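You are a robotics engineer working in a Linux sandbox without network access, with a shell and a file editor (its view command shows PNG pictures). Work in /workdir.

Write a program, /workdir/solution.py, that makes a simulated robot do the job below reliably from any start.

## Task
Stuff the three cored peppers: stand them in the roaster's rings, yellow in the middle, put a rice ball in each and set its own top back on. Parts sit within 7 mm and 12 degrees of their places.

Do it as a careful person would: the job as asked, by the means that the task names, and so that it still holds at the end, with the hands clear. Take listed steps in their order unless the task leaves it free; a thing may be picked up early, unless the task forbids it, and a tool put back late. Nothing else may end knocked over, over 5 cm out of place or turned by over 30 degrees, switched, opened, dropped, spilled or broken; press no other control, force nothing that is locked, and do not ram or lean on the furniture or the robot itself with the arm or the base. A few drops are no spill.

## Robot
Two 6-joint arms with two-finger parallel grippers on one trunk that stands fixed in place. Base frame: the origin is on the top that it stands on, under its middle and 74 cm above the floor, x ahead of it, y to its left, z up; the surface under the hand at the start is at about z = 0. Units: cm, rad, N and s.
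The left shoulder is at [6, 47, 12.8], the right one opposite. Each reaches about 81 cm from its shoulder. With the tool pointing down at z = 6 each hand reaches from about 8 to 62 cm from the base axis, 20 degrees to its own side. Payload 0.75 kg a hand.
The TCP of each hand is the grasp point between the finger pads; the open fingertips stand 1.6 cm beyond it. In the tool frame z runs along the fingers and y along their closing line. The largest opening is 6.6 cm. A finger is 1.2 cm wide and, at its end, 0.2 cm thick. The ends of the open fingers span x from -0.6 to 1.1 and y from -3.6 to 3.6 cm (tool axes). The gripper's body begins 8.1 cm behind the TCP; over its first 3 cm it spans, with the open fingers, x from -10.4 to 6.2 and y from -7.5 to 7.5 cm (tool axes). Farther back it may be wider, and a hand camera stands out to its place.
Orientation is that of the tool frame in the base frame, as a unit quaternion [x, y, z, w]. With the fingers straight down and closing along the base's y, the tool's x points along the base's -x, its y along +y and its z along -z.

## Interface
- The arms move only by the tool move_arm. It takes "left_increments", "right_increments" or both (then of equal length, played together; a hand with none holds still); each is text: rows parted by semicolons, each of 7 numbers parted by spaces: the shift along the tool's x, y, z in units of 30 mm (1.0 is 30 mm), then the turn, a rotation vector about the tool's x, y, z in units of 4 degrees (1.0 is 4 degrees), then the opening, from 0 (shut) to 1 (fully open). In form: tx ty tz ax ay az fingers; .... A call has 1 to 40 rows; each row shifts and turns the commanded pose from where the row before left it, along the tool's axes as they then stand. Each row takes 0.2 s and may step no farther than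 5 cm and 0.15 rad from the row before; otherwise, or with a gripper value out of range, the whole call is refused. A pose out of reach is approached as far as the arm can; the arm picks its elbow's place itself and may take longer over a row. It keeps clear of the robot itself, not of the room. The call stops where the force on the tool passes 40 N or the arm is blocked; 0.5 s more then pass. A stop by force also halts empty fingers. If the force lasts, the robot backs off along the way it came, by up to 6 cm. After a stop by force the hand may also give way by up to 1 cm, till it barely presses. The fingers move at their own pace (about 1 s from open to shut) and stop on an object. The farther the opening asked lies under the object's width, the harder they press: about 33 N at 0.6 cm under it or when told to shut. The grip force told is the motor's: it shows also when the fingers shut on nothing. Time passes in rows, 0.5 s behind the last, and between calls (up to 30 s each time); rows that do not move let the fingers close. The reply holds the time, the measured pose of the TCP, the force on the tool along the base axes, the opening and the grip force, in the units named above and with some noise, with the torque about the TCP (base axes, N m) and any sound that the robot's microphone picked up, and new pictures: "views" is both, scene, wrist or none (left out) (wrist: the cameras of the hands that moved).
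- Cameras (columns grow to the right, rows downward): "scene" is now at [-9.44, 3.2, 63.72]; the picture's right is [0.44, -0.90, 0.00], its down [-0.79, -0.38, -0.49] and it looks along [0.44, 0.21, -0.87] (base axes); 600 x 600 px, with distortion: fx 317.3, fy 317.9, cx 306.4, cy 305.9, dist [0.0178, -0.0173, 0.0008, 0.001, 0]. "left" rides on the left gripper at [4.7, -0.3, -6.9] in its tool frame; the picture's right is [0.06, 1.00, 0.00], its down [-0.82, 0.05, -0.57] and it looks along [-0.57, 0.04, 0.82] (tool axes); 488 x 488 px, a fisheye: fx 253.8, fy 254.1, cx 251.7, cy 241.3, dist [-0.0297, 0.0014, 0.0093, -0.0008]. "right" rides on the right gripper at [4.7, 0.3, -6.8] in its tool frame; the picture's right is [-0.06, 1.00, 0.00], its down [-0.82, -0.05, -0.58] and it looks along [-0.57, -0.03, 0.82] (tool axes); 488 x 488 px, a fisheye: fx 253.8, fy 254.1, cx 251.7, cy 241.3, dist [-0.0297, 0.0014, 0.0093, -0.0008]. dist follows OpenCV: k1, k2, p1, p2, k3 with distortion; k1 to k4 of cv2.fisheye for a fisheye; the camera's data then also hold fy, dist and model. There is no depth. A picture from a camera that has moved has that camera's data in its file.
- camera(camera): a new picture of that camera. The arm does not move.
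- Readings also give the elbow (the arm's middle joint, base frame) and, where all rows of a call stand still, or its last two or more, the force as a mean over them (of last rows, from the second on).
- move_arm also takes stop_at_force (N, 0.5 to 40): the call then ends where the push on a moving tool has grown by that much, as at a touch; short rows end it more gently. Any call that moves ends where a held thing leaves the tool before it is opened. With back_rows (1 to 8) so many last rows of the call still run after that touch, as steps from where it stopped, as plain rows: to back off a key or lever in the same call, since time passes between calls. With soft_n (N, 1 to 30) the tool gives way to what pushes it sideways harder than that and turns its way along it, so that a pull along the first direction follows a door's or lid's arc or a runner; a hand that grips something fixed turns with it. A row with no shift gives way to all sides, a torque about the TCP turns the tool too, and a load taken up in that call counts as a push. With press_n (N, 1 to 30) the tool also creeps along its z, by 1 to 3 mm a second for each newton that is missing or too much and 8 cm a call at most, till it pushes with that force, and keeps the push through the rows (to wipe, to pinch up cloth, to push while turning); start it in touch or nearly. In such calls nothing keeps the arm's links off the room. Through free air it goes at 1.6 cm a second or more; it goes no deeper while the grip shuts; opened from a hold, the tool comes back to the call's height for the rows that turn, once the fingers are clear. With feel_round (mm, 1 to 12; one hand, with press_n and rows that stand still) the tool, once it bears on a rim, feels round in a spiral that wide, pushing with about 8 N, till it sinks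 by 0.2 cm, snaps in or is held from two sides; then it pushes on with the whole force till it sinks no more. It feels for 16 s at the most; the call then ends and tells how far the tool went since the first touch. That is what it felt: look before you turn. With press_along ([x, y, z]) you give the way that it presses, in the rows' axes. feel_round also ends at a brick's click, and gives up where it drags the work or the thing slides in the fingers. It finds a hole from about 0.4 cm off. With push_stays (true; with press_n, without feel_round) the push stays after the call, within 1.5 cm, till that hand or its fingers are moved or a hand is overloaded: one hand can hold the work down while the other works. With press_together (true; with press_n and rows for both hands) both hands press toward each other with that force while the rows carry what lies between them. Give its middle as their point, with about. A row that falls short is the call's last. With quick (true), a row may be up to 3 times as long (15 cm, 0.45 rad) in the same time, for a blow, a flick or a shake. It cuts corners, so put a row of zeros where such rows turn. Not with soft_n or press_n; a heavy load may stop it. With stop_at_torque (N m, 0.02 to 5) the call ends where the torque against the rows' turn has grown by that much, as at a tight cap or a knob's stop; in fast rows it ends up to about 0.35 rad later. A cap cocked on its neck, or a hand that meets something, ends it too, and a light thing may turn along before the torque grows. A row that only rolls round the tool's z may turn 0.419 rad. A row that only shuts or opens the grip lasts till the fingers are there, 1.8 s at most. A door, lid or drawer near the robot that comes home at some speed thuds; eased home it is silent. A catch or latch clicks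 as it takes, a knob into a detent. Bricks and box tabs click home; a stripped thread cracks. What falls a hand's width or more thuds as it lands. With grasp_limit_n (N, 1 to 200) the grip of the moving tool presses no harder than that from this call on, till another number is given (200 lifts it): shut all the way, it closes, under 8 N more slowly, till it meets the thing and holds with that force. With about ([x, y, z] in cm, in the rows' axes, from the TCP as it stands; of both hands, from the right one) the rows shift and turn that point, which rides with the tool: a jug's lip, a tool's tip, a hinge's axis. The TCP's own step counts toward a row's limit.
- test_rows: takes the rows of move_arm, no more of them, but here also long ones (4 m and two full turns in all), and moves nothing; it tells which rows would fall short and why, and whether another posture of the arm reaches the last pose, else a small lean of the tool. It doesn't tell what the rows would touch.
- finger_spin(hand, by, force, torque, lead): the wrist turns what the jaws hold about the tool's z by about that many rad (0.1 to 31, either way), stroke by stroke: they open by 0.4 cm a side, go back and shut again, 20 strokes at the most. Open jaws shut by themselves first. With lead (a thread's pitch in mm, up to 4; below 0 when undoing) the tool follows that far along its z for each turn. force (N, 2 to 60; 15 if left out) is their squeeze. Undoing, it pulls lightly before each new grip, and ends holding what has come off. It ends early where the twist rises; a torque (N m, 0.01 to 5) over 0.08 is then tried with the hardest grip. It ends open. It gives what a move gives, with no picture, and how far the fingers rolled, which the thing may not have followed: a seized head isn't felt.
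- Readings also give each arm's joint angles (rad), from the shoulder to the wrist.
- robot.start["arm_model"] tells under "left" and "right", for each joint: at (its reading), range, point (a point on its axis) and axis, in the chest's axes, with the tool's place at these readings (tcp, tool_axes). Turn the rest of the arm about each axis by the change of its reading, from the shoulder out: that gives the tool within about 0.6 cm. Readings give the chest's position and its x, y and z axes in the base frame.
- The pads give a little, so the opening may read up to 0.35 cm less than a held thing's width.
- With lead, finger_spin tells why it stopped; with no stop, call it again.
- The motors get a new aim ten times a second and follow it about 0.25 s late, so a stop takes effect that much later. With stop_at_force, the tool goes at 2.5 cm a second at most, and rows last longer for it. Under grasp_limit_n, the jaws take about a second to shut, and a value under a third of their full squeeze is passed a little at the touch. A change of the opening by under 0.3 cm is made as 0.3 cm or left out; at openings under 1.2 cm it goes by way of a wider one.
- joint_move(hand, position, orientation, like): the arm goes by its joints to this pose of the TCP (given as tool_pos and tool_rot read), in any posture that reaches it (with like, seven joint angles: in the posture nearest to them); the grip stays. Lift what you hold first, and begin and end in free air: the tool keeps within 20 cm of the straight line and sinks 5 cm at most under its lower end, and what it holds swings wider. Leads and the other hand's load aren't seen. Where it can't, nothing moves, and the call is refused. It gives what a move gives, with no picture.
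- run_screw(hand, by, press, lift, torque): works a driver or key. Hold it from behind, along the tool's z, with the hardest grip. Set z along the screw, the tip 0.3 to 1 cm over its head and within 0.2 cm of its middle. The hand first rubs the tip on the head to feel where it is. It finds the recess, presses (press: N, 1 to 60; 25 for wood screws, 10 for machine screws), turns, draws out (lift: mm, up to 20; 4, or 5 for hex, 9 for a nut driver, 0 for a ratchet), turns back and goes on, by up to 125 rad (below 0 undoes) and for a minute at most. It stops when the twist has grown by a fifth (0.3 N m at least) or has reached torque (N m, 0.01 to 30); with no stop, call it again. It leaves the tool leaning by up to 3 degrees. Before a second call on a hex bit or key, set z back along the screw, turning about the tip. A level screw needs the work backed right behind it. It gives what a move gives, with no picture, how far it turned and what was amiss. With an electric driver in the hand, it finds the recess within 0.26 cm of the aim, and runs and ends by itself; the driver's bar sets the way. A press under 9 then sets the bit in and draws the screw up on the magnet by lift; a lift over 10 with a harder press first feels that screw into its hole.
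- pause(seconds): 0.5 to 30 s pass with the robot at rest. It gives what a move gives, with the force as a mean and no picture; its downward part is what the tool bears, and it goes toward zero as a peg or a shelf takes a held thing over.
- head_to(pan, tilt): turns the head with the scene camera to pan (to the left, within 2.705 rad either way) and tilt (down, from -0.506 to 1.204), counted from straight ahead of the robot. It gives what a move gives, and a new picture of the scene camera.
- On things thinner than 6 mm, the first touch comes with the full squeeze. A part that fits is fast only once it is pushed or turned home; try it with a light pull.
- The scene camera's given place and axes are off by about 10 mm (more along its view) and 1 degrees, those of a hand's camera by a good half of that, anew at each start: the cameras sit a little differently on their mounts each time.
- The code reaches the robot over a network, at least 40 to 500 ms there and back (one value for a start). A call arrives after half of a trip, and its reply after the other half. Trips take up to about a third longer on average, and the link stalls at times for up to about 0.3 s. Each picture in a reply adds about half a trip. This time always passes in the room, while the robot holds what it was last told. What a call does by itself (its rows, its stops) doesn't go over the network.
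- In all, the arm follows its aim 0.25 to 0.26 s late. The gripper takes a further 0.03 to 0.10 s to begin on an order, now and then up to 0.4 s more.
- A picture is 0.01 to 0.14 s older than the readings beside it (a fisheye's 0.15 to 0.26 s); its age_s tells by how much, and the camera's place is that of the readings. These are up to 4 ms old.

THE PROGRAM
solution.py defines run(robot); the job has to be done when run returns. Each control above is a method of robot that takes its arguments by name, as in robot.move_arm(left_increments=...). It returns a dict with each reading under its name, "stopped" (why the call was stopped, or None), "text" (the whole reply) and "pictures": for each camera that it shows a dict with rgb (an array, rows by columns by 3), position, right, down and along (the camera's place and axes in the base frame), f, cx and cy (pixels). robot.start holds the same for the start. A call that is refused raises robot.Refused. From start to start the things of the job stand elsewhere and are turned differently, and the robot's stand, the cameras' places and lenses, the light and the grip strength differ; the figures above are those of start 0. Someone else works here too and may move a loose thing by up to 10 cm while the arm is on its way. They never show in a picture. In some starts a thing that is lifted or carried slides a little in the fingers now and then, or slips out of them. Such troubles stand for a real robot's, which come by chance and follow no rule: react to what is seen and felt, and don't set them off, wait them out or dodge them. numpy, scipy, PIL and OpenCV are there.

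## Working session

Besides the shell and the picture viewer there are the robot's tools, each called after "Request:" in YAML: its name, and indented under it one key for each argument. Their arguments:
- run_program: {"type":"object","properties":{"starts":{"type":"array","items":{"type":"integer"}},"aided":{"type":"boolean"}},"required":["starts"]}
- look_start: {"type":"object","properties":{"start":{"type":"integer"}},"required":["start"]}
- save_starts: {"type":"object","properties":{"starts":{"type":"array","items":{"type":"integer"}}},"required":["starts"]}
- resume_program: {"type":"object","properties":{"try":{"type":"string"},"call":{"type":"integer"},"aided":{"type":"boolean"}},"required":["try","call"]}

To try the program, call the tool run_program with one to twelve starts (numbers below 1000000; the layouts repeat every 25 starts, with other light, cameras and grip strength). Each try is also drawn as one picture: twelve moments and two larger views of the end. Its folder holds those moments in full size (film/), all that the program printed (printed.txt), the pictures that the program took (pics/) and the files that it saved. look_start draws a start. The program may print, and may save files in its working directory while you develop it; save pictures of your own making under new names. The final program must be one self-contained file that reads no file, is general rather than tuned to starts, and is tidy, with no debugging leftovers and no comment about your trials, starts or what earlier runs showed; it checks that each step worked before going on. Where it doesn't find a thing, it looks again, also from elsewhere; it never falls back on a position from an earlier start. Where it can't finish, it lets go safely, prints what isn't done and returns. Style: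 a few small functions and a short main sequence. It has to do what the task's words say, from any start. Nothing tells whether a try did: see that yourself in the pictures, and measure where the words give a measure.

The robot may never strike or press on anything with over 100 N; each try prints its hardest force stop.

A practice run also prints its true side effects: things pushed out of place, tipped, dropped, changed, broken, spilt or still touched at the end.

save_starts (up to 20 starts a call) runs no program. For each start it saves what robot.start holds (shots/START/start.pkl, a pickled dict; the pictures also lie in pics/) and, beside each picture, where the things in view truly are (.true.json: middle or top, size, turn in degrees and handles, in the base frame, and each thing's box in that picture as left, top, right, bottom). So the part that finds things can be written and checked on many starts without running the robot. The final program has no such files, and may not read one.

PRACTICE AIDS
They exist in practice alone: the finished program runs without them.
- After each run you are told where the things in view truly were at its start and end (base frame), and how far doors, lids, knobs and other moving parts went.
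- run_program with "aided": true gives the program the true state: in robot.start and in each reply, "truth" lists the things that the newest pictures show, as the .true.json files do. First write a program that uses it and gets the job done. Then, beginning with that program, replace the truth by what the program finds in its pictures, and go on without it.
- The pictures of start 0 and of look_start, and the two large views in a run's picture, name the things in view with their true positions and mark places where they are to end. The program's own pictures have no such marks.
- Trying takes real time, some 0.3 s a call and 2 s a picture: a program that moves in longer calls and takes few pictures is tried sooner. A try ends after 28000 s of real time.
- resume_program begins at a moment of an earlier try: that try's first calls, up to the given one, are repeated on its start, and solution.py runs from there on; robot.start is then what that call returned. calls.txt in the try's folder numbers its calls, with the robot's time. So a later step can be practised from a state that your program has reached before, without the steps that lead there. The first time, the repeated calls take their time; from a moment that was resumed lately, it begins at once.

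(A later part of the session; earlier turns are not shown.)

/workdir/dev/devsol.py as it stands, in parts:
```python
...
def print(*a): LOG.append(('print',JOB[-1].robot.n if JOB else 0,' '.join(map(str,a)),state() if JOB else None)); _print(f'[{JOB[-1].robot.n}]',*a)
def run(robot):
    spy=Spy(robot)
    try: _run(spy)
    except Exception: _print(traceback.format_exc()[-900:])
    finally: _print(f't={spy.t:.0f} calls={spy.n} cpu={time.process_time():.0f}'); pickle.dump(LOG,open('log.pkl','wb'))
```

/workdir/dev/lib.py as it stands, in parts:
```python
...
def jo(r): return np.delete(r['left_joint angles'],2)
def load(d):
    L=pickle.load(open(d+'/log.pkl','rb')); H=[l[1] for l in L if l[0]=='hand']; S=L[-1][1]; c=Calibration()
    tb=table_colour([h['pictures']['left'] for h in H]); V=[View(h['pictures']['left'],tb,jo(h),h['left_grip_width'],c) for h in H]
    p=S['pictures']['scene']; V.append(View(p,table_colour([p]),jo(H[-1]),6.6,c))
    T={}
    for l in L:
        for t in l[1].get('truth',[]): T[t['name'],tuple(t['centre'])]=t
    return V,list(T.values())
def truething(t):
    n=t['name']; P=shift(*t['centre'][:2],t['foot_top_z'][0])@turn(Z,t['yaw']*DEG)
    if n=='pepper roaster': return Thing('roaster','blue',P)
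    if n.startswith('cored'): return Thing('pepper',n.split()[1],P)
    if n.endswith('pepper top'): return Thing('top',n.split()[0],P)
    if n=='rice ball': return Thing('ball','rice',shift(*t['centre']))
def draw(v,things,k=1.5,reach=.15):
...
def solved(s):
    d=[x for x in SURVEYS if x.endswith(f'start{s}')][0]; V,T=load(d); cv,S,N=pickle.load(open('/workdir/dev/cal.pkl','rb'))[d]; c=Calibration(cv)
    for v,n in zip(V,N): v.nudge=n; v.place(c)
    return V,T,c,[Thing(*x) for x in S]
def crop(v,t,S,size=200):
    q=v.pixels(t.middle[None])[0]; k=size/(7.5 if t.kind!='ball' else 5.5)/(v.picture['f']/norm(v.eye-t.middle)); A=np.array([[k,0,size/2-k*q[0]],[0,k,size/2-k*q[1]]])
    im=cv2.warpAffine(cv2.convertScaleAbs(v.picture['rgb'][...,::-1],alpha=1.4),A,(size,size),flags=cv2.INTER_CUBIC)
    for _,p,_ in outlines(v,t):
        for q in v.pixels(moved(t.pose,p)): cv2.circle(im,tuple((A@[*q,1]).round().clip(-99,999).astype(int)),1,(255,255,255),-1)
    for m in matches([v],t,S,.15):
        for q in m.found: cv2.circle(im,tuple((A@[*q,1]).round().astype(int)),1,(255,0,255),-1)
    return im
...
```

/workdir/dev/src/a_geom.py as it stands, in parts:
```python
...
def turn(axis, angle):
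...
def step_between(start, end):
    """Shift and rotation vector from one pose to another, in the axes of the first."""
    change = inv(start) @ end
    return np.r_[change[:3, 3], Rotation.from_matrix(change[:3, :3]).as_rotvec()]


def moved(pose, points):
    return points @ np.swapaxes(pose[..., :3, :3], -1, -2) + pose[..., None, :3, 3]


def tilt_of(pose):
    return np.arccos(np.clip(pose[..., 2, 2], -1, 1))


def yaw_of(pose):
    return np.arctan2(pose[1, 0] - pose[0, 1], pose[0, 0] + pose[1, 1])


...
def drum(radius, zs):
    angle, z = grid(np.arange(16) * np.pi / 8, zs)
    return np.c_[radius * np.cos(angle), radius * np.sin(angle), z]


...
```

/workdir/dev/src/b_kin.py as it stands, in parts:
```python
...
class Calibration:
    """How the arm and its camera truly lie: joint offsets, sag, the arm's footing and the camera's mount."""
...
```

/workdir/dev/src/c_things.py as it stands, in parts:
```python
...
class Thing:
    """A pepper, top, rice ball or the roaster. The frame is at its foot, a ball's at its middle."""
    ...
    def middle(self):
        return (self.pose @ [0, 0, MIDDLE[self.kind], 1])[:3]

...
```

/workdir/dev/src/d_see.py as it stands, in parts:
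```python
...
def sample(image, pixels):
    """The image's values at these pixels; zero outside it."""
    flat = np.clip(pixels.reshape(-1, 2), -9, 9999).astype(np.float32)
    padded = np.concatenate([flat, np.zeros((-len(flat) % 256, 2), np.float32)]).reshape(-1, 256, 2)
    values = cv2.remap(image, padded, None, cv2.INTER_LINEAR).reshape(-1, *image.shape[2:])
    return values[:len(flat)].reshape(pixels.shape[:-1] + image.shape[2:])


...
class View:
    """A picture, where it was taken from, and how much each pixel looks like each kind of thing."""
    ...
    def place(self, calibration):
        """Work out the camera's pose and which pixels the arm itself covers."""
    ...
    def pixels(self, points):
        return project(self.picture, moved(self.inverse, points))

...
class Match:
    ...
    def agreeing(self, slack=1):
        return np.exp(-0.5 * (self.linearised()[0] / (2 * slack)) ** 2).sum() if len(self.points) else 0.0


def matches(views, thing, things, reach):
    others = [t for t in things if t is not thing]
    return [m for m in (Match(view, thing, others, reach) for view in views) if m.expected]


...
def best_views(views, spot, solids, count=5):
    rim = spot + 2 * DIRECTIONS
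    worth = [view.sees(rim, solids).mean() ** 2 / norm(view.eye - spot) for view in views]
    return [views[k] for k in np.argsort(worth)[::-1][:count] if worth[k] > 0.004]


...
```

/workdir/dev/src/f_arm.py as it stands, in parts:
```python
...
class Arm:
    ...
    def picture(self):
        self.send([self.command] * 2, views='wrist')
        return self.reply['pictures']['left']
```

View /workdir/runs/010_start12/film.png

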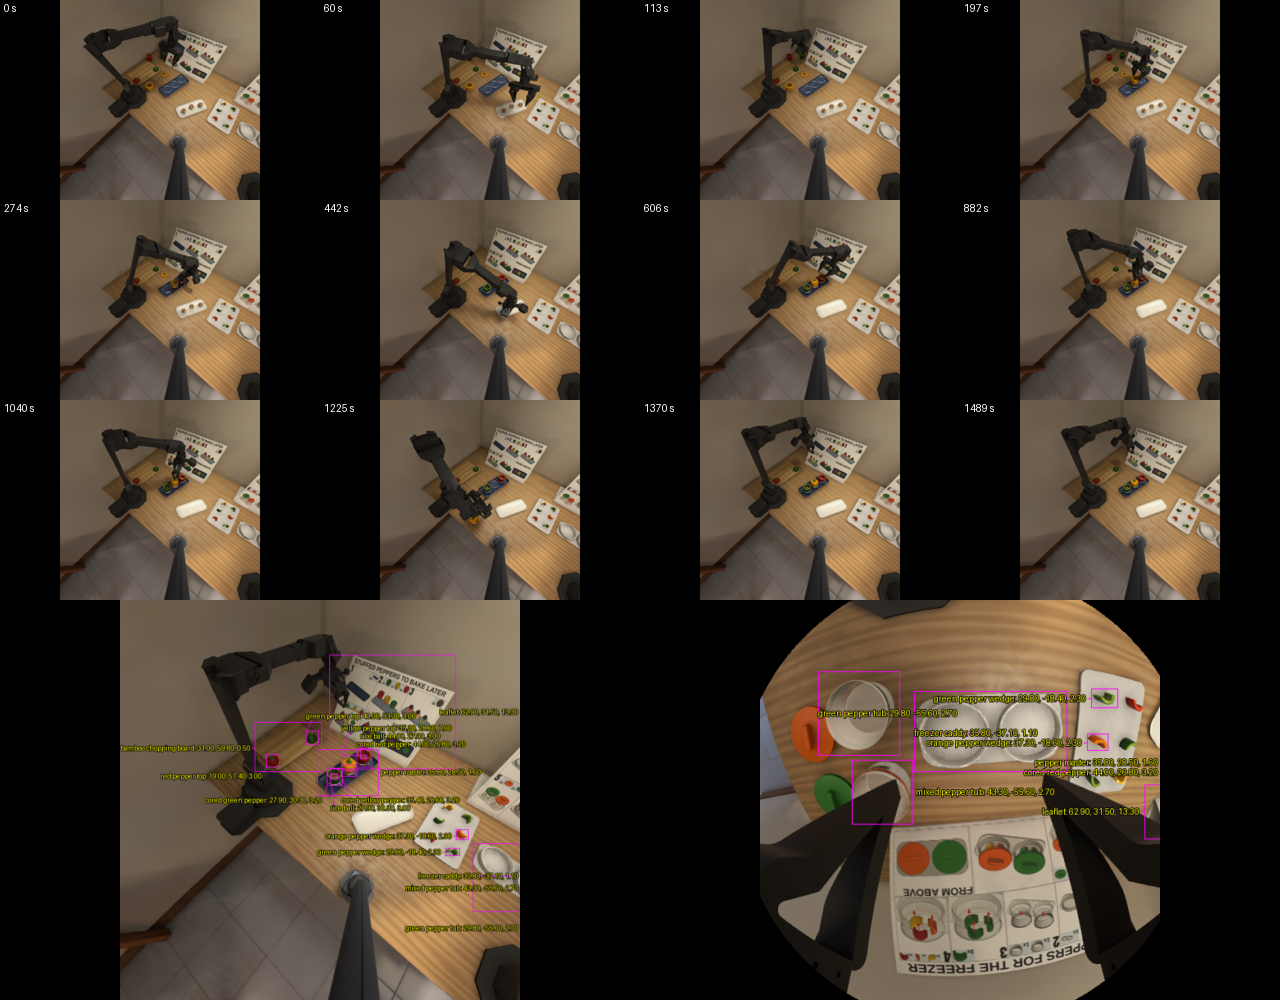

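```bash
cd /workdir; ls runs/010_start12 | head; cat > dev/rd.py <<'E'
from lib import *
def log(run):
    d=glob.glob(f'/workdir/runs/*{run}*')[-1] if not run.startswith('/') else run
    return pickle.load(open(d+'/log.pkl','rb'))
def things_of(st): return [Thing(*x) for x in st['things']]
def view_at(L,n,st):
    """view of call n with the state's calibration"""
    C={l[1]:l for l in L if l[0]=='call'}; r=C[n][4]; c=Calibration(st['cal'])
    if 'left' in r['pictures']: return View(r['pictures']['left'],st['table'],jo(r),r['left_grip_width'],c)
    k=n
    while 'left_joint angles' not in C[k][4]: k-=1
    v=View(r['pictures']['scene'],st['scene_table'],jo(C[k][4]),6.6,c); v.nudge=st['scene_nudge']; v.place(c); return v
def pics(L): return [l[1] for l in L if l[0]=='call' and l[4].get('pictures')]
if __name__=='__main__':
    L=log(sys.argv[1]); lo=int(sys.argv[2]) if len(sys.argv)>2 else 0; hi=int(sys.argv[3]) if len(sys.argv)>3 else 1e9; line=''
    for l in L:
        if not lo<=l[1]<=hi: continue
        if l[0]=='print': line+=f'\n[{l[1]}] {l[2]}'
        if l[0]=='call' and l[4].get('stopped'): line+=f'\n[{l[1]}] STOP {l[4]["stopped"]}'
        if l[0]!='note': continue
        _,n,tag,i,a,b,st,t=l; S=things_of(st); th=S[i] if i is not None else None
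        if tag=='plan': line+=f'\n[{n}] t={t:.0f} {th.name} cost {b:.1f} tilt {180-tilt_of(th.pose@a)/DEG:.0f}:'
        if tag in('track','hold'):
            s=step_between(a,th.pose); line+=f' {tag[0]}{n}{"" if tag=="hold" else th.kind[0]}({norm(th.middle-Thing(th.kind,th.colour,a).middle)*10:.1f}/{norm(s[3:])/DEG:.0f} {b:.2f})'
        if tag=='put': line+=f' PUT{n}{(b[:3]*10).round(1)}/{norm(b[3:])/DEG:.1f}'
    print(line)
E
cd dev; python rd.py 010_start12
```

```text
calls.txt
film
film.png
log.pkl
pics
printed.txt
solution.py

[41] t=148 yellow pepper cost 1.0 tilt 10: t44p(1.0/1 0.89) t50p(0.3/1 0.82) h55(2.4/2 0.80) h57(5.1/3 0.73) t57r(0.8/0 0.72) h59(1.3/0 0.76) h65(1.1/0 0.74) PUT67[ 0.8 -0.1 -2.6]/0.3 t73p(3.0/2 0.84)
[73] t=222 red pepper cost 1.6 tilt 20: t76p(1.3/1 0.88) t85p(0.2/1 0.71) h90(1.4/2 0.75) h93(1.1/2 0.68) t93r(1.2/0 0.71) h95(1.2/0 0.73) h99(1.7/1 0.70) PUT101[-0.6 -0.3 -0. ]/0.1 t107p(1.6/1 0.77)
[107] t=293 green pepper cost 1.0 tilt 1: t110p(1.4/1 0.83) t116p(0.4/1 0.79) h121(1.0/2 0.81) h124(1.2/1 0.71) t124r(1.2/0 0.67) h126(1.3/2 0.75) h129(3.8/3 0.74) PUT130[ 0.  -0.3 -1.4]/0.4 t136p(0.4/0 0.79)
[136] t=367 rice ball cost 1.6 tilt 0: t139b(1.3/0 0.81) t148b(0.2/0 0.82) h153(1.1/0 0.71) h155(0.6/0 0.75) t155p(0.3/1 0.84) h157(0.7/0 0.70) h161(0.6/0 0.69) PUT163[-0.2  0.1  0.2]/0.1
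[169] t=428 rice ball cost 1.6 tilt 0: t171b(0.7/0 0.84) t177b(0.8/0 0.82) h181(0.6/0 0.79) h183(0.7/0 0.69) t183p(1.2/0 0.87) h185(2.2/0 0.78) h188(0.4/0 0.79) PUT190[ 0.8 -1.6  1.2]/0.4
[196] t=482 rice ball cost 1.6 tilt 0: t198b(0.6/0 0.85) t204b(0.7/0 0.78) h209(0.5/0 0.73) h211(0.9/0 0.65) t211p(0.4/0 0.78) h213(0.7/0 0.72) h219(0.9/0 0.70) PUT221[0.5 0.6 0.2]/0.1
[227] t=539 yellow top cost 0.1 tilt 0: t229t(0.8/0 0.89) t238t(0.6/1 0.83) h243(3.5/5 0.61) h245(3.4/3 0.62) t245p(0.4/0 0.79) h247(1.6/3 0.75) h250(0.6/3 0.76) PUT252[-0.8 -0.7 -0.5]/0.4 t260t(6.7/8 0.77)
[260] t=606 yellow top cost 0.2 tilt 0: t262t(0.5/1 0.83) t270t(0.6/1 0.78) h273(2.9/11 0.61) h275(1.1/6 0.65) t275p(0.2/1 0.86) h277(1.9/6 0.61) h283(0.0/0 0.00) PUT285[-0.3 -0.2 -0.5]/0.3 t293t(7.4/1 0.86)
[293] t=668 yellow top cost 0.2 tilt 0: t295t(0.3/1 0.86) t303t(0.3/1 0.77) h306(2.7/1 0.44) h308(4.1/13 0.54) t308p(0.7/3 0.83) h310(2.0/14 0.73) h315(0.2/2 0.66) PUT317[-0.5  1.  -1.2]/0.3 t325t(7.0/9 0.78)
[325] t=732 yellow top cost 0.2 tilt 1: t328t(1.0/1 0.83) t335t(0.5/0 0.65) h338(3.1/6 0.51) h340(0.8/9 0.60) t340p(0.5/1 0.83) h342(1.2/10 0.52) h345(0.9/1 0.60) PUT347[-0.8  1.6 -2. ]/0.3 t355t(7.9/7 0.84)
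[355] t=794 yellow top cost 0.2 tilt 1: t358t(0.3/1 0.88) t366t(0.6/1 0.78) h371(2.2/10 0.53) h373(1.5/5 0.64) t373p(0.4/1 0.86) h375(2.0/3 0.63) h378(0.0/0 0.00) PUT380[ 0.7 -0.  -0.9]/0.3 t388t(4.8/2 0.78)
[388] t=859 yellow top cost 0.2 tilt 1: t390t(0.8/1 0.85) t395t(0.3/2 0.60) h400(3.7/5 0.49) h402(1.9/15 0.49) t402p(0.2/1 0.83) h404(1.8/1 0.43) h408(1.1/5 0.46) PUT410[ 0.2 -0.2 -1.3]/0.3 t418t(7.9/4 0.82)
[418] t=923 yellow top cost 0.2 tilt 1: t420t(0.6/2 0.86) t426t(0.4/1 0.71) h430(3.4/8 0.56) h432(2.4/5 0.62) t432p(0.4/1 0.86) h434(1.2/9 0.68) h440(1.0/4 0.64) PUT442[ 0.4  0.7 -1.2]/0.4 t450t(6.5/6 0.77)
[450] t=989 yellow top cost 0.2 tilt 1: t452t(0.8/3 0.82) t459t(0.6/1 0.64) h464(4.4/6 0.43) h466(1.7/12 0.56) t466p(0.2/1 0.84) h468(2.0/4 0.63) h474(1.5/5 0.56) PUT476[-0.   1.2  0.7]/0.2 t484t(7.8/7 0.80)
[484] t=1056 yellow top cost 0.2 tilt 1: t486t(0.5/1 0.85) t491t(0.6/1 0.69) h495(3.7/5 0.45) h497(2.0/14 0.58) t497p(0.4/1 0.85) h499(2.6/1 0.54) h505(1.5/7 0.61) PUT507[ 0.4  1.5 -1.7]/0.5 t515t(7.5/5 0.83)
[515] t=1119 yellow pepper cost 1.2 tilt 4: t517p(1.8/1 0.59) t526p(0.5/2 0.47) h530(7.1/11 0.44) h533(1.6/3 0.47) h538(0.5/1 0.44) PUT540[ 2.3 -0.1 -0.8]/0.4 t546p(5.2/4 0.27)
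[546] Looking again: the yellow pepper is not where it was
[560] t=1225 yellow pepper cost 0.6 tilt 2: t562p(0.5/3 0.71) t571p(2.2/6 0.61) h576(4.6/5 0.43) h579(2.8/7 0.45) t579r(0.2/0 0.66) h581(0.1/2 0.47) h587(0.6/1 0.48) PUT589[ 0.  -0.2 -1.4]/0.3 t595p(4.5/3 0.28)
[595] Looking again: the yellow pepper is not where it was
[607] Looking again: the roaster is not in sight
[619] Looking again: the roaster is not in sight
[631] Looking again: the roaster is not in sight
[643] Looking again: the roaster is not in sight
[655] Looking again: the roaster is not in sight
[655] Not done: yellow pepper: no rice ball; yellow pepper: top not on; red pepper: top not on; green pepper: top not on
```

```bash
cd /workdir/dev; cat > u1.py <<'E'
from rd import *
L=log('010_start12'); C={l[1]:l for l in L if l[0]=='call'}
def tr(n,name):
    for k in range(n,0,-1):
        for t in C[k][4].get('truth',[]):
            if t['name']==name: return k,t
for l in L:
    if l[0]=='note' and 238<=l[1]<=330 and l[2]!='plan':
        _,n,tag,i,a,b,st,t=l; S=things_of(st); th=S[i]; p=[x for x in S if x.name=='yellow pepper'][0]
        k,T=tr(n,'yellow pepper top'); k2,P=tr(n,'cored yellow pepper')
        if th.kind=='top': print(n,tag,'est',(inv(p.pose)@th.pose)[:3,3],f'{tilt_of(th.pose)/DEG:.1f} {yaw_of(th.pose)/DEG:.0f}','| true',k,np.array(T['centre'])-P['centre'],T.get('tilt'),T['yaw'],T['foot_top_z'],'w',C[n][4].get('left_grip_width'))
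print(pics(L)[-140:-100])
E
python u1.py
```

```text
238 track est [ 1.69 15.44 -0.5 ] 0.4 62 | true 238 [ 5.2 14.7 -1.2] 0 150.0 [0.0, 3.9] w 3.06
243 hold est [ 1.33 15.08  3.51] 1.7 56 | true 243 [ 5.  14.8  2.8] 20 141.0 [3.2, 8.8] w 0.97
245 hold est [ 4.86 -0.   10.35] 3.0 78 | true 245 [ 4.9 -0.6  9.8] 18 162.0 [10.2, 15.7] w 0.97
247 hold est [0.33 0.06 7.55] 0.6 74 | true 247 [0.4 0.3 7.1] 16 162.0 [7.6, 13.0] w 0.97
250 hold est [-0.12  0.08  6.11] 0.3 80 | true 250 [0.1 0.5 5.7] 16 165.0 [6.2, 11.6] w 0.97
252 put est [-0.12  0.08  6.11] 0.3 80 | true 252 [0.2 0.5 5.3] 14 161.0 [5.8, 10.9] w 0.97
260 track est [0.02 0.77 5.46] 0.3 70 | true 260 [0.2 0.8 4.7] 0 160.0 [5.9, 9.8] w 6.6
262 track est [0.04 0.81 5.49] 0.8 68 | true 262 [0.2 0.8 4.7] 0 160.0 [5.9, 9.8] w 6.6
270 track est [-0.02  0.82  5.49] 0.8 69 | true 270 [0.2 0.8 4.7] 0 160.0 [5.9, 9.8] w 3.02
273 hold est [0.07 0.45 9.82] 0.5 80 | true 273 [0.3 0.8 9. ] 18 167.0 [9.3, 15.1] w 1.09
275 hold est [ 4.44 -2.27 11.1 ] 0.9 83 | true 275 [ 4.  -2.9 10.3] 17 164.0 [10.7, 16.4] w 1.09
277 hold est [ 0.27 -0.09  7.68] 0.2 72 | true 277 [0.4 0.3 7. ] 17 159.0 [7.3, 13.0] w 1.09
283 hold est [0.01 0.1  6.06] 0.3 77 | true 283 [0.2 0.6 5.4] 17 165.0 [5.8, 11.4] w 1.09
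285 put est [0.01 0.1  6.06] 0.3 77 | true 285 [0.1 0.5 4.9] 11 168.0 [5.7, 10.6] w 1.16
293 track est [0.13 0.86 5.48] 0.3 78 | true 293 [0.3 0.8 4.7] 0 169.0 [5.9, 9.8] w 6.54
295 track est [0.12 0.85 5.5 ] 0.8 78 | true 295 [0.3 0.8 4.7] 0 169.0 [5.9, 9.8] w 6.54
303 track est [0.13 0.88 5.51] 0.9 77 | true 303 [0.3 0.8 4.7] 0 169.0 [5.9, 9.8] w 3.17
306 hold est [-0.39  0.91  9.67] 0.6 77 | true 306 [0.4 1.2 9.1] 14 -176.0 [9.6, 15.1] w 0.98
308 hold est [ 4.11 -2.59 10.59] 0.4 90 | true 308 [ 3.7 -3.  10.2] 14 -174.0 [10.6, 16.2] w 0.98
310 hold est [ 0.27 -0.13  7.62] 0.6 95 | true 310 [0.4 0.4 7.4] 14 176.0 [7.8, 13.3] w 0.98
315 hold est [-0.04  0.23  6.23] 0.2 83 | true 315 [0.3 0.7 6. ] 14 162.0 [6.5, 12.0] w 0.98
317 put est [-0.04  0.23  6.23] 0.2 83 | true 317 [0.4 0.7 5.4] 13 160.0 [5.9, 11.3] w 0.98
325 track est [0.36 0.77 5.45] 0.8 72 | true 325 [0.5 0.7 4.7] 0 162.0 [5.9, 9.8] w 6.56
328 track est [0.28 0.77 5.49] 1.1 71 | true 328 [0.5 0.7 4.7] 0 162.0 [5.9, 9.8] w 6.56
[181, 183, 185, 188, 194, 196, 198, 204, 209, 211, 213, 219, 225, 227, 229, 238, 243, 245, 247, 250, 256, 258, 260, 262, 270, 273, 275, 277, 283, 289, 291, 293, 295, 303, 306, 308, 310, 315, 321, 323]
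```

```bash
cd /workdir/dev; cat > u2.py <<'E'
from rd import *
L=log(sys.argv[1]); ims=[]
for n in map(int,sys.argv[2:]):
    l=[l for l in L if l[0]=='note' and l[1]>=n and l[2]!='plan'][0]; st=l[6]; S=things_of(st); v=view_at(L,n,st); ims.append(crop(v,S[l[3]],S,330))
while len(ims)%4: ims.append(ims[0]*0)
cv2.imwrite('t.png',np.vstack([np.hstack(ims[i:i+4]) for i in range(0,len(ims),4)]))
E
python u2.py 010_start12 229 238 243 250 256 258 260 262 270 273 277 283
```

```text
(no output)
```

View /workdir/dev/t.png

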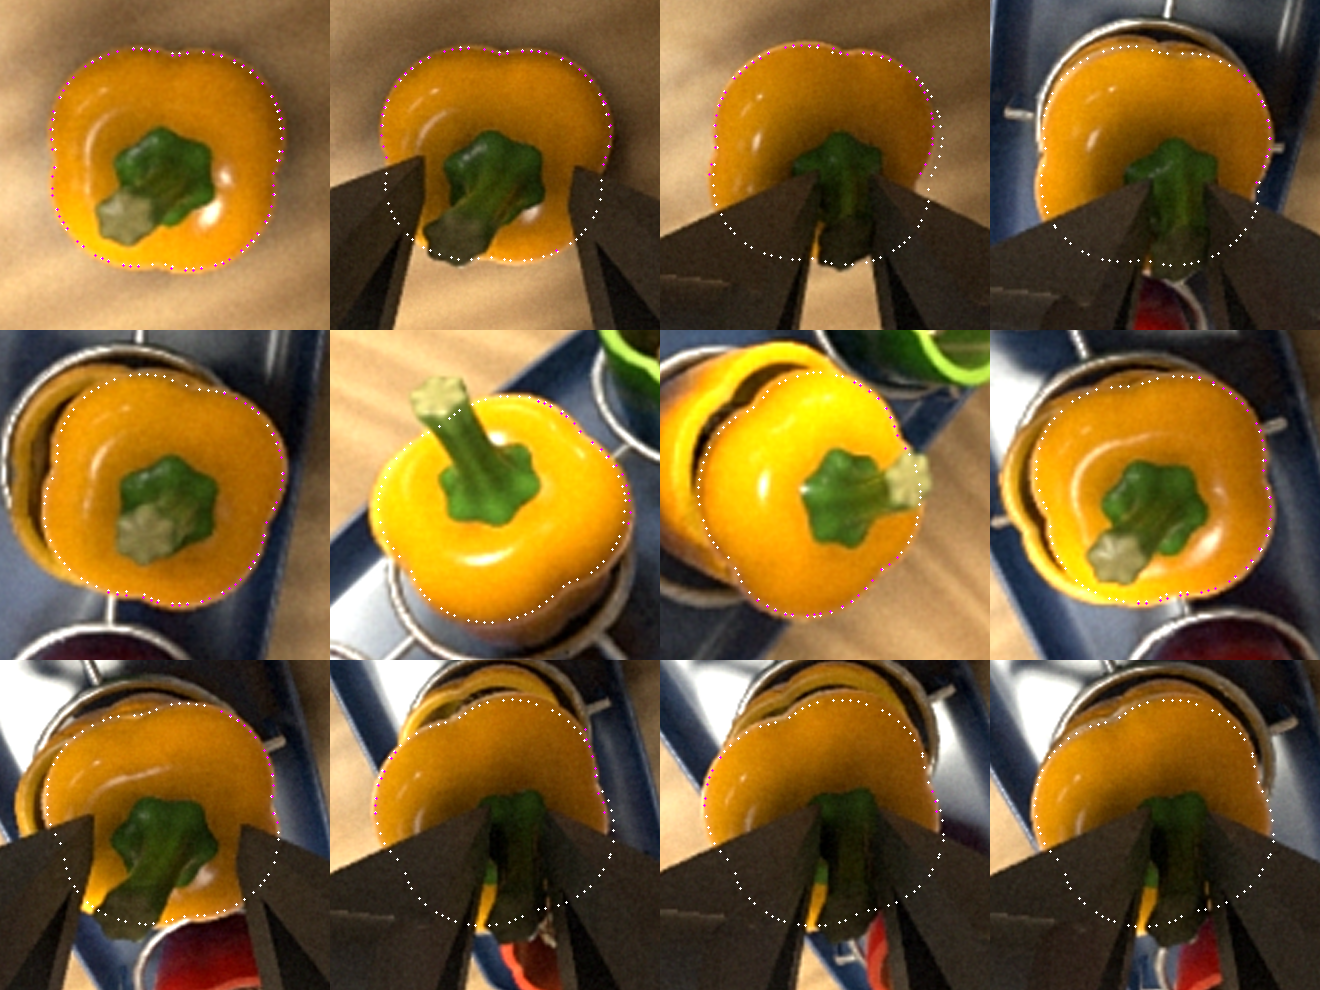

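```bash
cd /workdir/dev; cat > u3.py <<'E'
from rd import *
from scipy.optimize import least_squares
L=log('010_start12'); obs=[]
for n,tip,base in ((256,(145,200),(168,175)),(258,(110,70),(160,150)),(260,(248,157),(190,168)),(262,(125,225),(163,178))):
    l=[l for l in L if l[0]=='note' and l[1]>=n and l[2]!='plan'][0]; st=l[6]; S=things_of(st); v=view_at(L,n,st); t=S[l[3]]
    q=v.pixels(t.middle[None])[0]; k=330/7.5/(v.picture['f']/norm(v.eye-t.middle)); obs.append((v,t,(np.array([tip,base])-165)/k+q))
for i in (0,1):
    r=least_squares(lambda p:np.concatenate([v.pixels(moved(t.pose,p[None]))[0]-q[i] for v,t,q in obs]),[0,0,3.]); print(r.x,r.fun,yaw_of(t.pose)/DEG)
# all surveys: carve stem at several heights in the true frame
out={c:[] for c in ('red','yellow')}
for d in SURVEYS:
    V,T,c,S=solved(int(d.split('start')[1]))
    for t in S:
        if t.kind!='top' or t.colour=='green': continue
        tt=[x for x in T if x['name']==t.colour+' pepper top'][-1]; k=round(((tt['yaw']*DEG-yaw_of(t.pose))/(np.pi/2)))
        P=t.pose@turn(Z,k*np.pi/2); row=''
        for z in (2.2,2.8,3.3):
            pts=box(np.arange(-1.5,1.5,.05),np.arange(-1.5,1.5,.05),(z,)); W=moved(P,pts)
            sc=np.mean([sample(v.likeness['green'],v.pixels(W)) for v in best_views(V,t.middle,[],6)],0); w=(sc/sc.max())**6; row+=f' {(pts[:,:2]*w[:,None]).sum(0)/w.sum()}'
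        print(d[-7:],t.colour[0],row)
E
python u3.py
```

```text
[-0.72 -0.06  3.78] [ 0.52  0.98 -1.24 -0.73 -0.72 -2.11  1.8  -1.09] 68.3078436316892
[-0.   -0.    1.49] [ 0.49 -0.12 -1.2  -0.98 -0.87 -0.04  0.98 -0.91] 68.3078436316892
_start1 y  [-0.4  -0.11] [-0.27  0.04] [-0.37  0.07]
_start1 r  [ 0.39 -0.1 ] [ 0.42 -0.11] [ 0.5  -0.09]
_start3 y  [0.21 0.01] [0.32 0.15] [0.64 0.23]
_start3 r  [ 0.26 -0.21] [ 0.21 -0.06] [0.21 0.04]
_start5 y  [-0.31  0.5 ] [-0.45  0.75] [-0.39  1.04]
_start5 r  [-0.01 -0.37] [ 0.07 -0.35] [ 0.1  -0.29]
_start6 y  [0.47 0.23] [0.57 0.41] [0.68 0.66]
_start6 r  [ 0.36 -0.18] [ 0.27 -0.04] [-0.1  0.2]
start12 y  [-0.1   0.02] [ 0.04 -0.2 ] [ 0.1  -0.24]
start12 r  [ 0.31 -0.48] [ 0.45 -0.64] [ 0.54 -0.72]
start14 y  [-0.22  0.03] [-0.32  0.18] [-0.49  0.18]
start14 r  [0.22 0.5 ] [0.23 0.78] [0.26 1.05]
start16 y  [-0.28  0.09] [-0.25  0.1 ] [-0.27  0.11]
start16 r  [-0.1  -0.19] [-0.13 -0.14] [-0.18 -0.34]
start17 y  [-0.42  0.2 ] [-0.44  0.39] [-0.63  0.59]
start17 r  [0.05 0.58] [-0.16  0.95] [-0.61  1.14]
start19 y  [0.57 0.24] [0.68 0.29] [0.77 0.33]
start19 r  [-0.06 -0.23] [-0.05 -0.2 ] [-0.09 -0.28]
start20 y  [-0.26  0.32] [-0.34  0.38] [-0.77  0.37]
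start20 r  [-0.07 -0.3 ] [-0.09 -0.33] [-0.12 -0.3 ]
start24 y  [-0.06 -0.18] [-0.02 -0.08] [ 0.01 -0.11]
start24 r  [-0.46  0.27] [-0.62  0.29] [-0.8   0.31]
```

```bash
cd /workdir/dev; cat > u4.py <<'E'
from rd import *
cols=[]
for d in SURVEYS:
    V,T,c,S=solved(int(d.split('start')[1])); col=[]
    for colour in COLOURS:
        t=[t for t in S if t.kind=='top' and t.colour==colour][0]
        tt=[x for x in T if x['name']==t.colour+' pepper top'][-1]; k=round(((tt['yaw']*DEG-yaw_of(t.pose))/(np.pi/2)))
        P=t.pose@turn(Z,k*np.pi/2); a=np.arange(-60,60)*.03; x,y=np.meshgrid(a,-a); W=moved(P,np.stack([x,y,0*x+3.78],-1).reshape(-1,3))
        B=best_views(V,t.middle,[],5); I=np.array([sample(v.picture['rgb'].astype(np.float32),v.pixels(W)).reshape(120,120,3) for v in B])
        for im in (I[0],I.mean(0)):
            im=(im*1.5).clip(0,255).astype(np.uint8)[...,::-1].copy(); im[60,::4]=255; im[::4,60]=255; col.append(im)
    cols.append(np.vstack(col))
cv2.imwrite('t.png',np.hstack(cols))
E
python u4.py
```

```text
(no output)
```

View /workdir/dev/t.png

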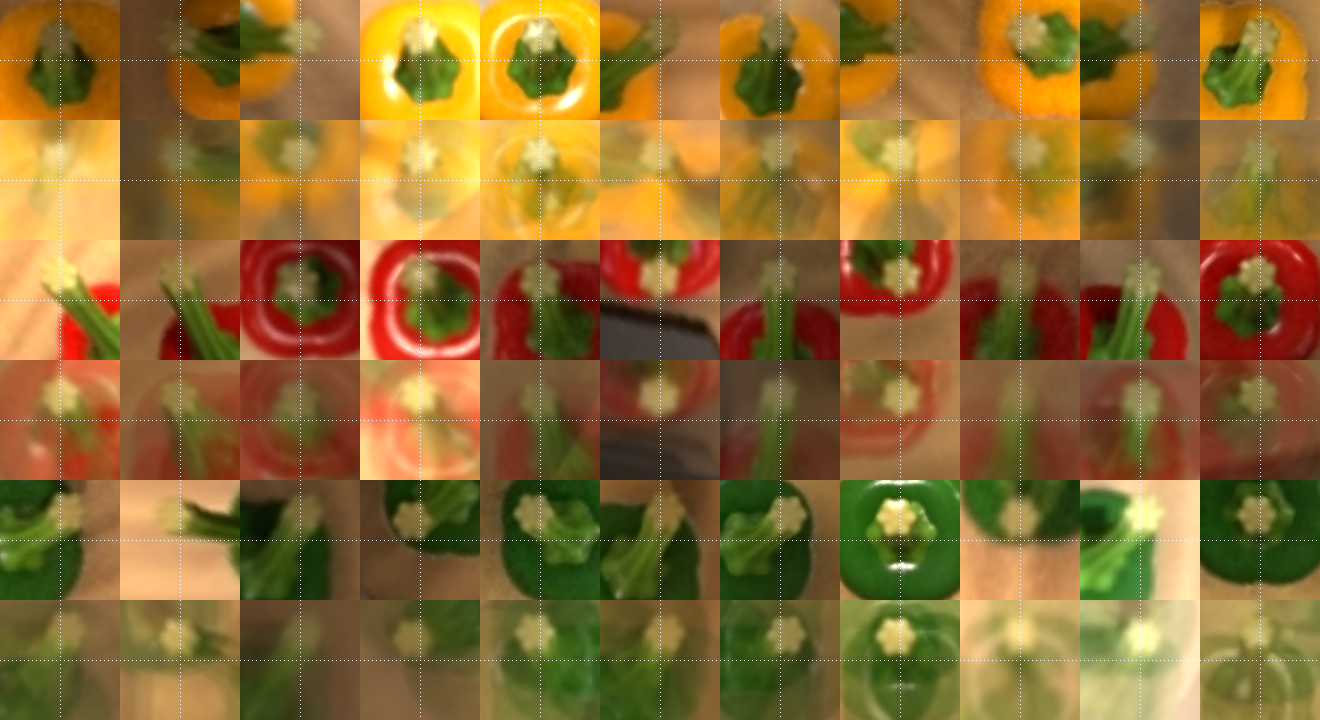

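```bash
cd /workdir/dev
cat > u5.py <<'E'
from rd import *
import matplotlib; 
E
python - <<'E'
import sys; sys.path.insert(0,'/workdir/dev')
from rd import *
D=[]
for d in SURVEYS:
    V,T,c,S=solved(int(d.split('start')[1]))
    for colour in COLOURS:
        t=[t for t in S if t.kind=='top' and t.colour==colour][0]
        tt=[x for x in T if x['name']==t.colour+' pepper top'][-1]; k=round(((tt['yaw']*DEG-yaw_of(t.pose))/(np.pi/2)))
        P=t.pose@turn(Z,k*np.pi/2); B=best_views(V,t.middle,[],6)
        R=np.array([[sample(v.tones,v.pixels(moved(P@q,drum(.15,(3.78,))+[0,.75,0]))).mean(0)/[.35,2,2] for q in turn(Z,np.arange(4)*np.pi/2)] for v in B])
        D.append(R)
        if colour=='green' or d.endswith('1'): print(d[-7:],colour[0],' '.join(f'({r[0]:.1f} {r[1]:.2f} {r[2]:.2f})' for r in R[:,0]))
pickle.dump(D,open('/tmp/tips.pkl','wb'))
A=np.concatenate([R[:,0] for R in D]); print(np.percentile(A,[2,10,50,90,98],axis=0))
for su,sv in((.06,.12),(.08,.15),(.1,.2)):
  m=np.median(A,0); out=[]
  for R in D:
    s=np.exp(-.5*(((R[...,1]-m[1])/su)**2+((R[...,2]-m[2])/sv)**2)).mean(0); out.append((s[0],s[1:].max()))
  out=np.array(out); print(su,sv,np.sort(out[:,0]-out[:,1])[:6],out[:,0].min(),out[:,1].max())
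E
```

```text
_start1 y (4.2 -0.08 -0.24) (5.3 -0.16 0.04) (5.3 -0.14 -0.06) (4.9 -0.13 -0.21) (4.9 -0.12 -0.21) (5.0 -0.13 -0.21)
_start1 r (5.0 -0.13 -0.19) (5.0 -0.13 -0.12) (4.7 -0.11 -0.20) (4.6 -0.10 -0.18) (4.8 -0.13 -0.16)
_start1 g (4.6 -0.13 -0.24) (4.7 -0.18 -0.27) (4.4 -0.21 -0.30) (4.4 -0.11 -0.25) (4.4 -0.22 -0.29) (4.4 -0.23 -0.21)
_start3 g (4.7 -0.17 -0.15) (4.3 -0.11 -0.20) (4.9 -0.17 -0.10) (4.7 -0.19 -0.16) (4.9 -0.17 -0.09) (4.5 -0.15 -0.21)
_start5 g (4.3 -0.12 -0.25) (4.3 -0.14 -0.26) (4.3 -0.18 -0.31) (4.3 -0.16 -0.07)
_start6 g (4.3 -0.13 -0.31) (4.6 -0.12 -0.26) (4.5 -0.15 -0.29) (4.3 -0.17 -0.39) (4.1 -0.16 -0.36) (4.2 -0.17 -0.36)
start12 g (4.5 -0.13 -0.20) (4.8 -0.15 -0.18) (4.5 -0.14 -0.21) (4.9 -0.15 -0.07) (4.7 -0.17 -0.20) (4.6 -0.18 -0.20)
start14 g (4.4 -0.10 -0.28) (4.7 -0.12 -0.20) (4.4 -0.10 -0.23) (4.6 -0.14 -0.22) (4.6 -0.13 -0.23) (4.4 -0.19 -0.26)
start16 g (4.5 -0.13 -0.22) (4.6 -0.13 -0.13) (4.6 -0.13 -0.20) (4.5 -0.14 -0.22) (4.4 -0.17 -0.25) (4.3 -0.18 -0.32)
start17 g (4.9 -0.12 -0.18) (5.1 -0.16 0.04) (4.9 -0.14 -0.17) (4.9 -0.13 -0.21) (4.7 -0.12 -0.23) (4.6 -0.15 -0.25)
start19 g (4.7 -0.12 -0.18) (5.0 -0.16 0.07) (5.0 -0.16 -0.18) (5.1 -0.16 -0.12) (5.1 -0.17 -0.11) (5.0 -0.14 -0.15)
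start20 g (5.1 -0.16 -0.14) (5.3 -0.17 -0.00) (4.9 -0.14 -0.18) (5.0 -0.18 -0.12) (5.2 -0.16 -0.07) (5.2 -0.18 -0.04)
start24 g (4.5 -0.10 -0.23) (5.2 -0.17 0.07) (4.9 -0.15 -0.10) (4.8 -0.16 -0.20) (4.6 -0.17 -0.30) (4.8 -0.17 -0.24)
[[ 4.11 -0.2  -0.36]
 [ 4.29 -0.17 -0.26]
 [ 4.61 -0.13 -0.19]
 [ 5.05 -0.1  -0.07]
 [ 5.26 -0.05  0.05]]
0.06 0.12 [0.29 0.41 0.44 0.44 0.45 0.49] 0.5043656710376142 0.21993042284913708
0.08 0.15 [0.27 0.43 0.44 0.44 0.49 0.51] 0.6335622349345974 0.36270526107429985
0.1 0.2 [0.24 0.38 0.41 0.41 0.49 0.52] 0.7618376322032291 0.5258858197352212
```

```bash
cd /workdir/dev; python - <<'E'
import sys; sys.path.insert(0,'/workdir/dev')
from rd import *
L=log('010_start12'); st=[l for l in L if l[0]=='print' and l[1]==607][0][3]; S=things_of(st); ns=[n for n in pics(L) if 595<n<=607]; V=[view_at(L,n,st) for n in ns]
print(ns,[(t.name,t.middle.round(1)) for t in S])
r=S[0]; print([round(m.agreeing()/m.expected,2) for m in matches(V,r,S,.15)],[m.expected for m in matches(V,r,S,.15)],fit(r,V,S,[1,1,.03,.003,.003,.2]))
cv2.imwrite('t.png',np.hstack([draw(v,[r],.7) for v in V[:4]]))
E
```

```text
[600, 602, 604, 606, 607] [('roaster', array([36. , 28.6,  1.5])), ('yellow pepper', array([36. , 28.6,  3.4])), ('red top', array([19. , 57.4,  1.7])), ('green top', array([40.2, 53.2,  1.8])), ('rice ball', array([44.1, 27. ,  2.8])), ('rice ball', array([28. , 30.2,  2.7])), ('red pepper', array([44.2, 27. ,  3.4])), ('green pepper', array([27.9, 30.2,  3.4])), ('yellow top', array([ 1.9, 21.7,  6.2])), ('rice ball', array([27., 29.,  6.]))]
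[np.float64(0.57), np.float64(0.59), np.float64(0.35), np.float64(0.5), np.float64(0.11)] [119, 31, 28, 47, 118] 0.3850993318863888
```

View /workdir/dev/t.png

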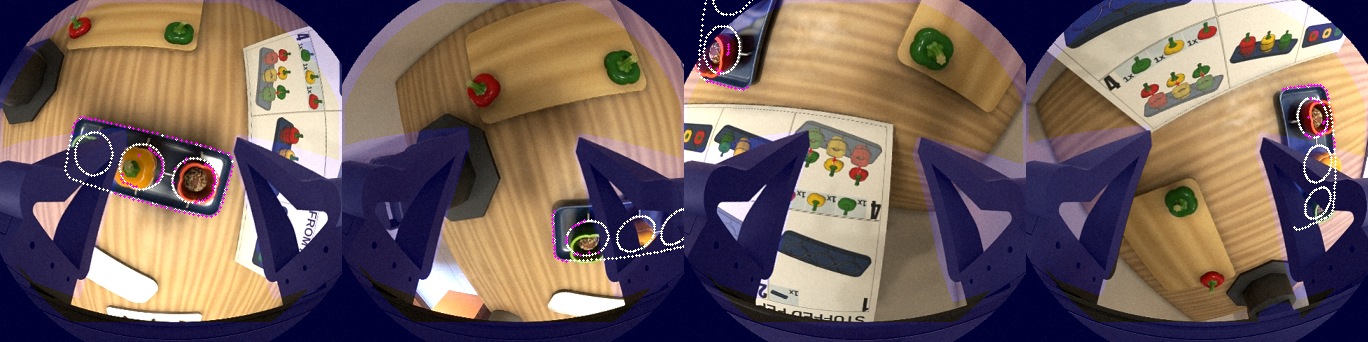

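```bash
cd /workdir/dev; cat > vt.py <<'E'
from rd import *
L=log(sys.argv[1]); C={l[1]:l for l in L if l[0]=='call'}; lo=int(sys.argv[2]) if len(sys.argv)>2 else 0; hi=int(sys.argv[3]) if len(sys.argv)>3 else 1e9
def true_of(n,th):
    name={'pepper':f'cored {th.colour} pepper','top':f'{th.colour} pepper top','ball':'rice ball','roaster':'pepper roaster'}[th.kind]
    c=(th.pose@[0,0,{'pepper':2.75,'top':1.95,'ball':.25,'roaster':1.6}[th.kind],1])[:3]
    T=[t for t in C[n][4].get('truth',[]) if t['name']==name]
    return c,min(T,key=lambda t:norm(c-t['centre'])) if T else None
out=''
for l in L:
    if l[0]=='note' and lo<=l[1]<=hi:
        _,n,tag,i,a,b,st,t=l; th=things_of(st)[i]
        if tag=='plan': out+=f'\n{th.name}:'; continue
        c,T=true_of(n,th)
        if T: out+=f' {tag[0]}{n}{th.kind[0] if tag=="track" else ""}'+str(((c-T['centre'])*10).round().astype(int)).replace(' ',',').replace(',,',',').replace('[,','[')+(f'{tilt_of(th.pose)/DEG:.0f}/{T.get("tilt")}' if th.kind in('pepper','top') else '')
print(out)
E
python vt.py 010_start12 0 227
```

```text
yellow pepper: t44p[-1,1,-1]1/0 t50p[0,1,-1]2/0 h55[1,2,-2]1/0 h57[2,2,-2]2/1 t57r[2,1,0] h59[2,1,-2]0/3 h65[3,2,-2]0/3 p67[5,3,2]0/3 t73p[1,1,0]0/0
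red pepper: t76p[0,2,-2]1/0 t85p[0,2,-2]0/0 h90[0,1,-3]1/0 h93[0,0,-2]1/2 t93r[1,0,0] h95[0,0,-2]1/1 h99[0,0,-1]1/3 p101[1,-1,7]1/2 t107p[1,0,-1]1/0
green pepper: t110p[-1,2,-2]1/0 t116p[-1,2,-2]1/0 h121[0,1,-2]1/1 h124[2,0,-2]2/2 t124r[2,1,0] h126[3,0,-2]2/1 h129[1,0,1]4/2 p130[-2,1,9]4/1 t136p[1,0,-1]1/0
rice ball: t139b[2,0,0] t148b[2,-1,0] h153[2,0,1] h155[0,1,2] t155p[1,1,0]1/0 h157[1,1,2] h161[1,0,3] p163[1,-1,11]
rice ball: t171b[2,-1,0] t177b[2,-2,0] h181[2,-1,0] h183[3,1,2] t183p[1,1,0]1/0 h185[1,2,1] h188[0,2,2] p190[1,1,9]
rice ball: t198b[2,0,0] t204b[3,0,0] h209[3,0,0] h211[2,2,1] t211p[1,0,-1]1/0 h213[1,1,1] h219[1,0,2] p221[3,1,10]
yellow top:
```

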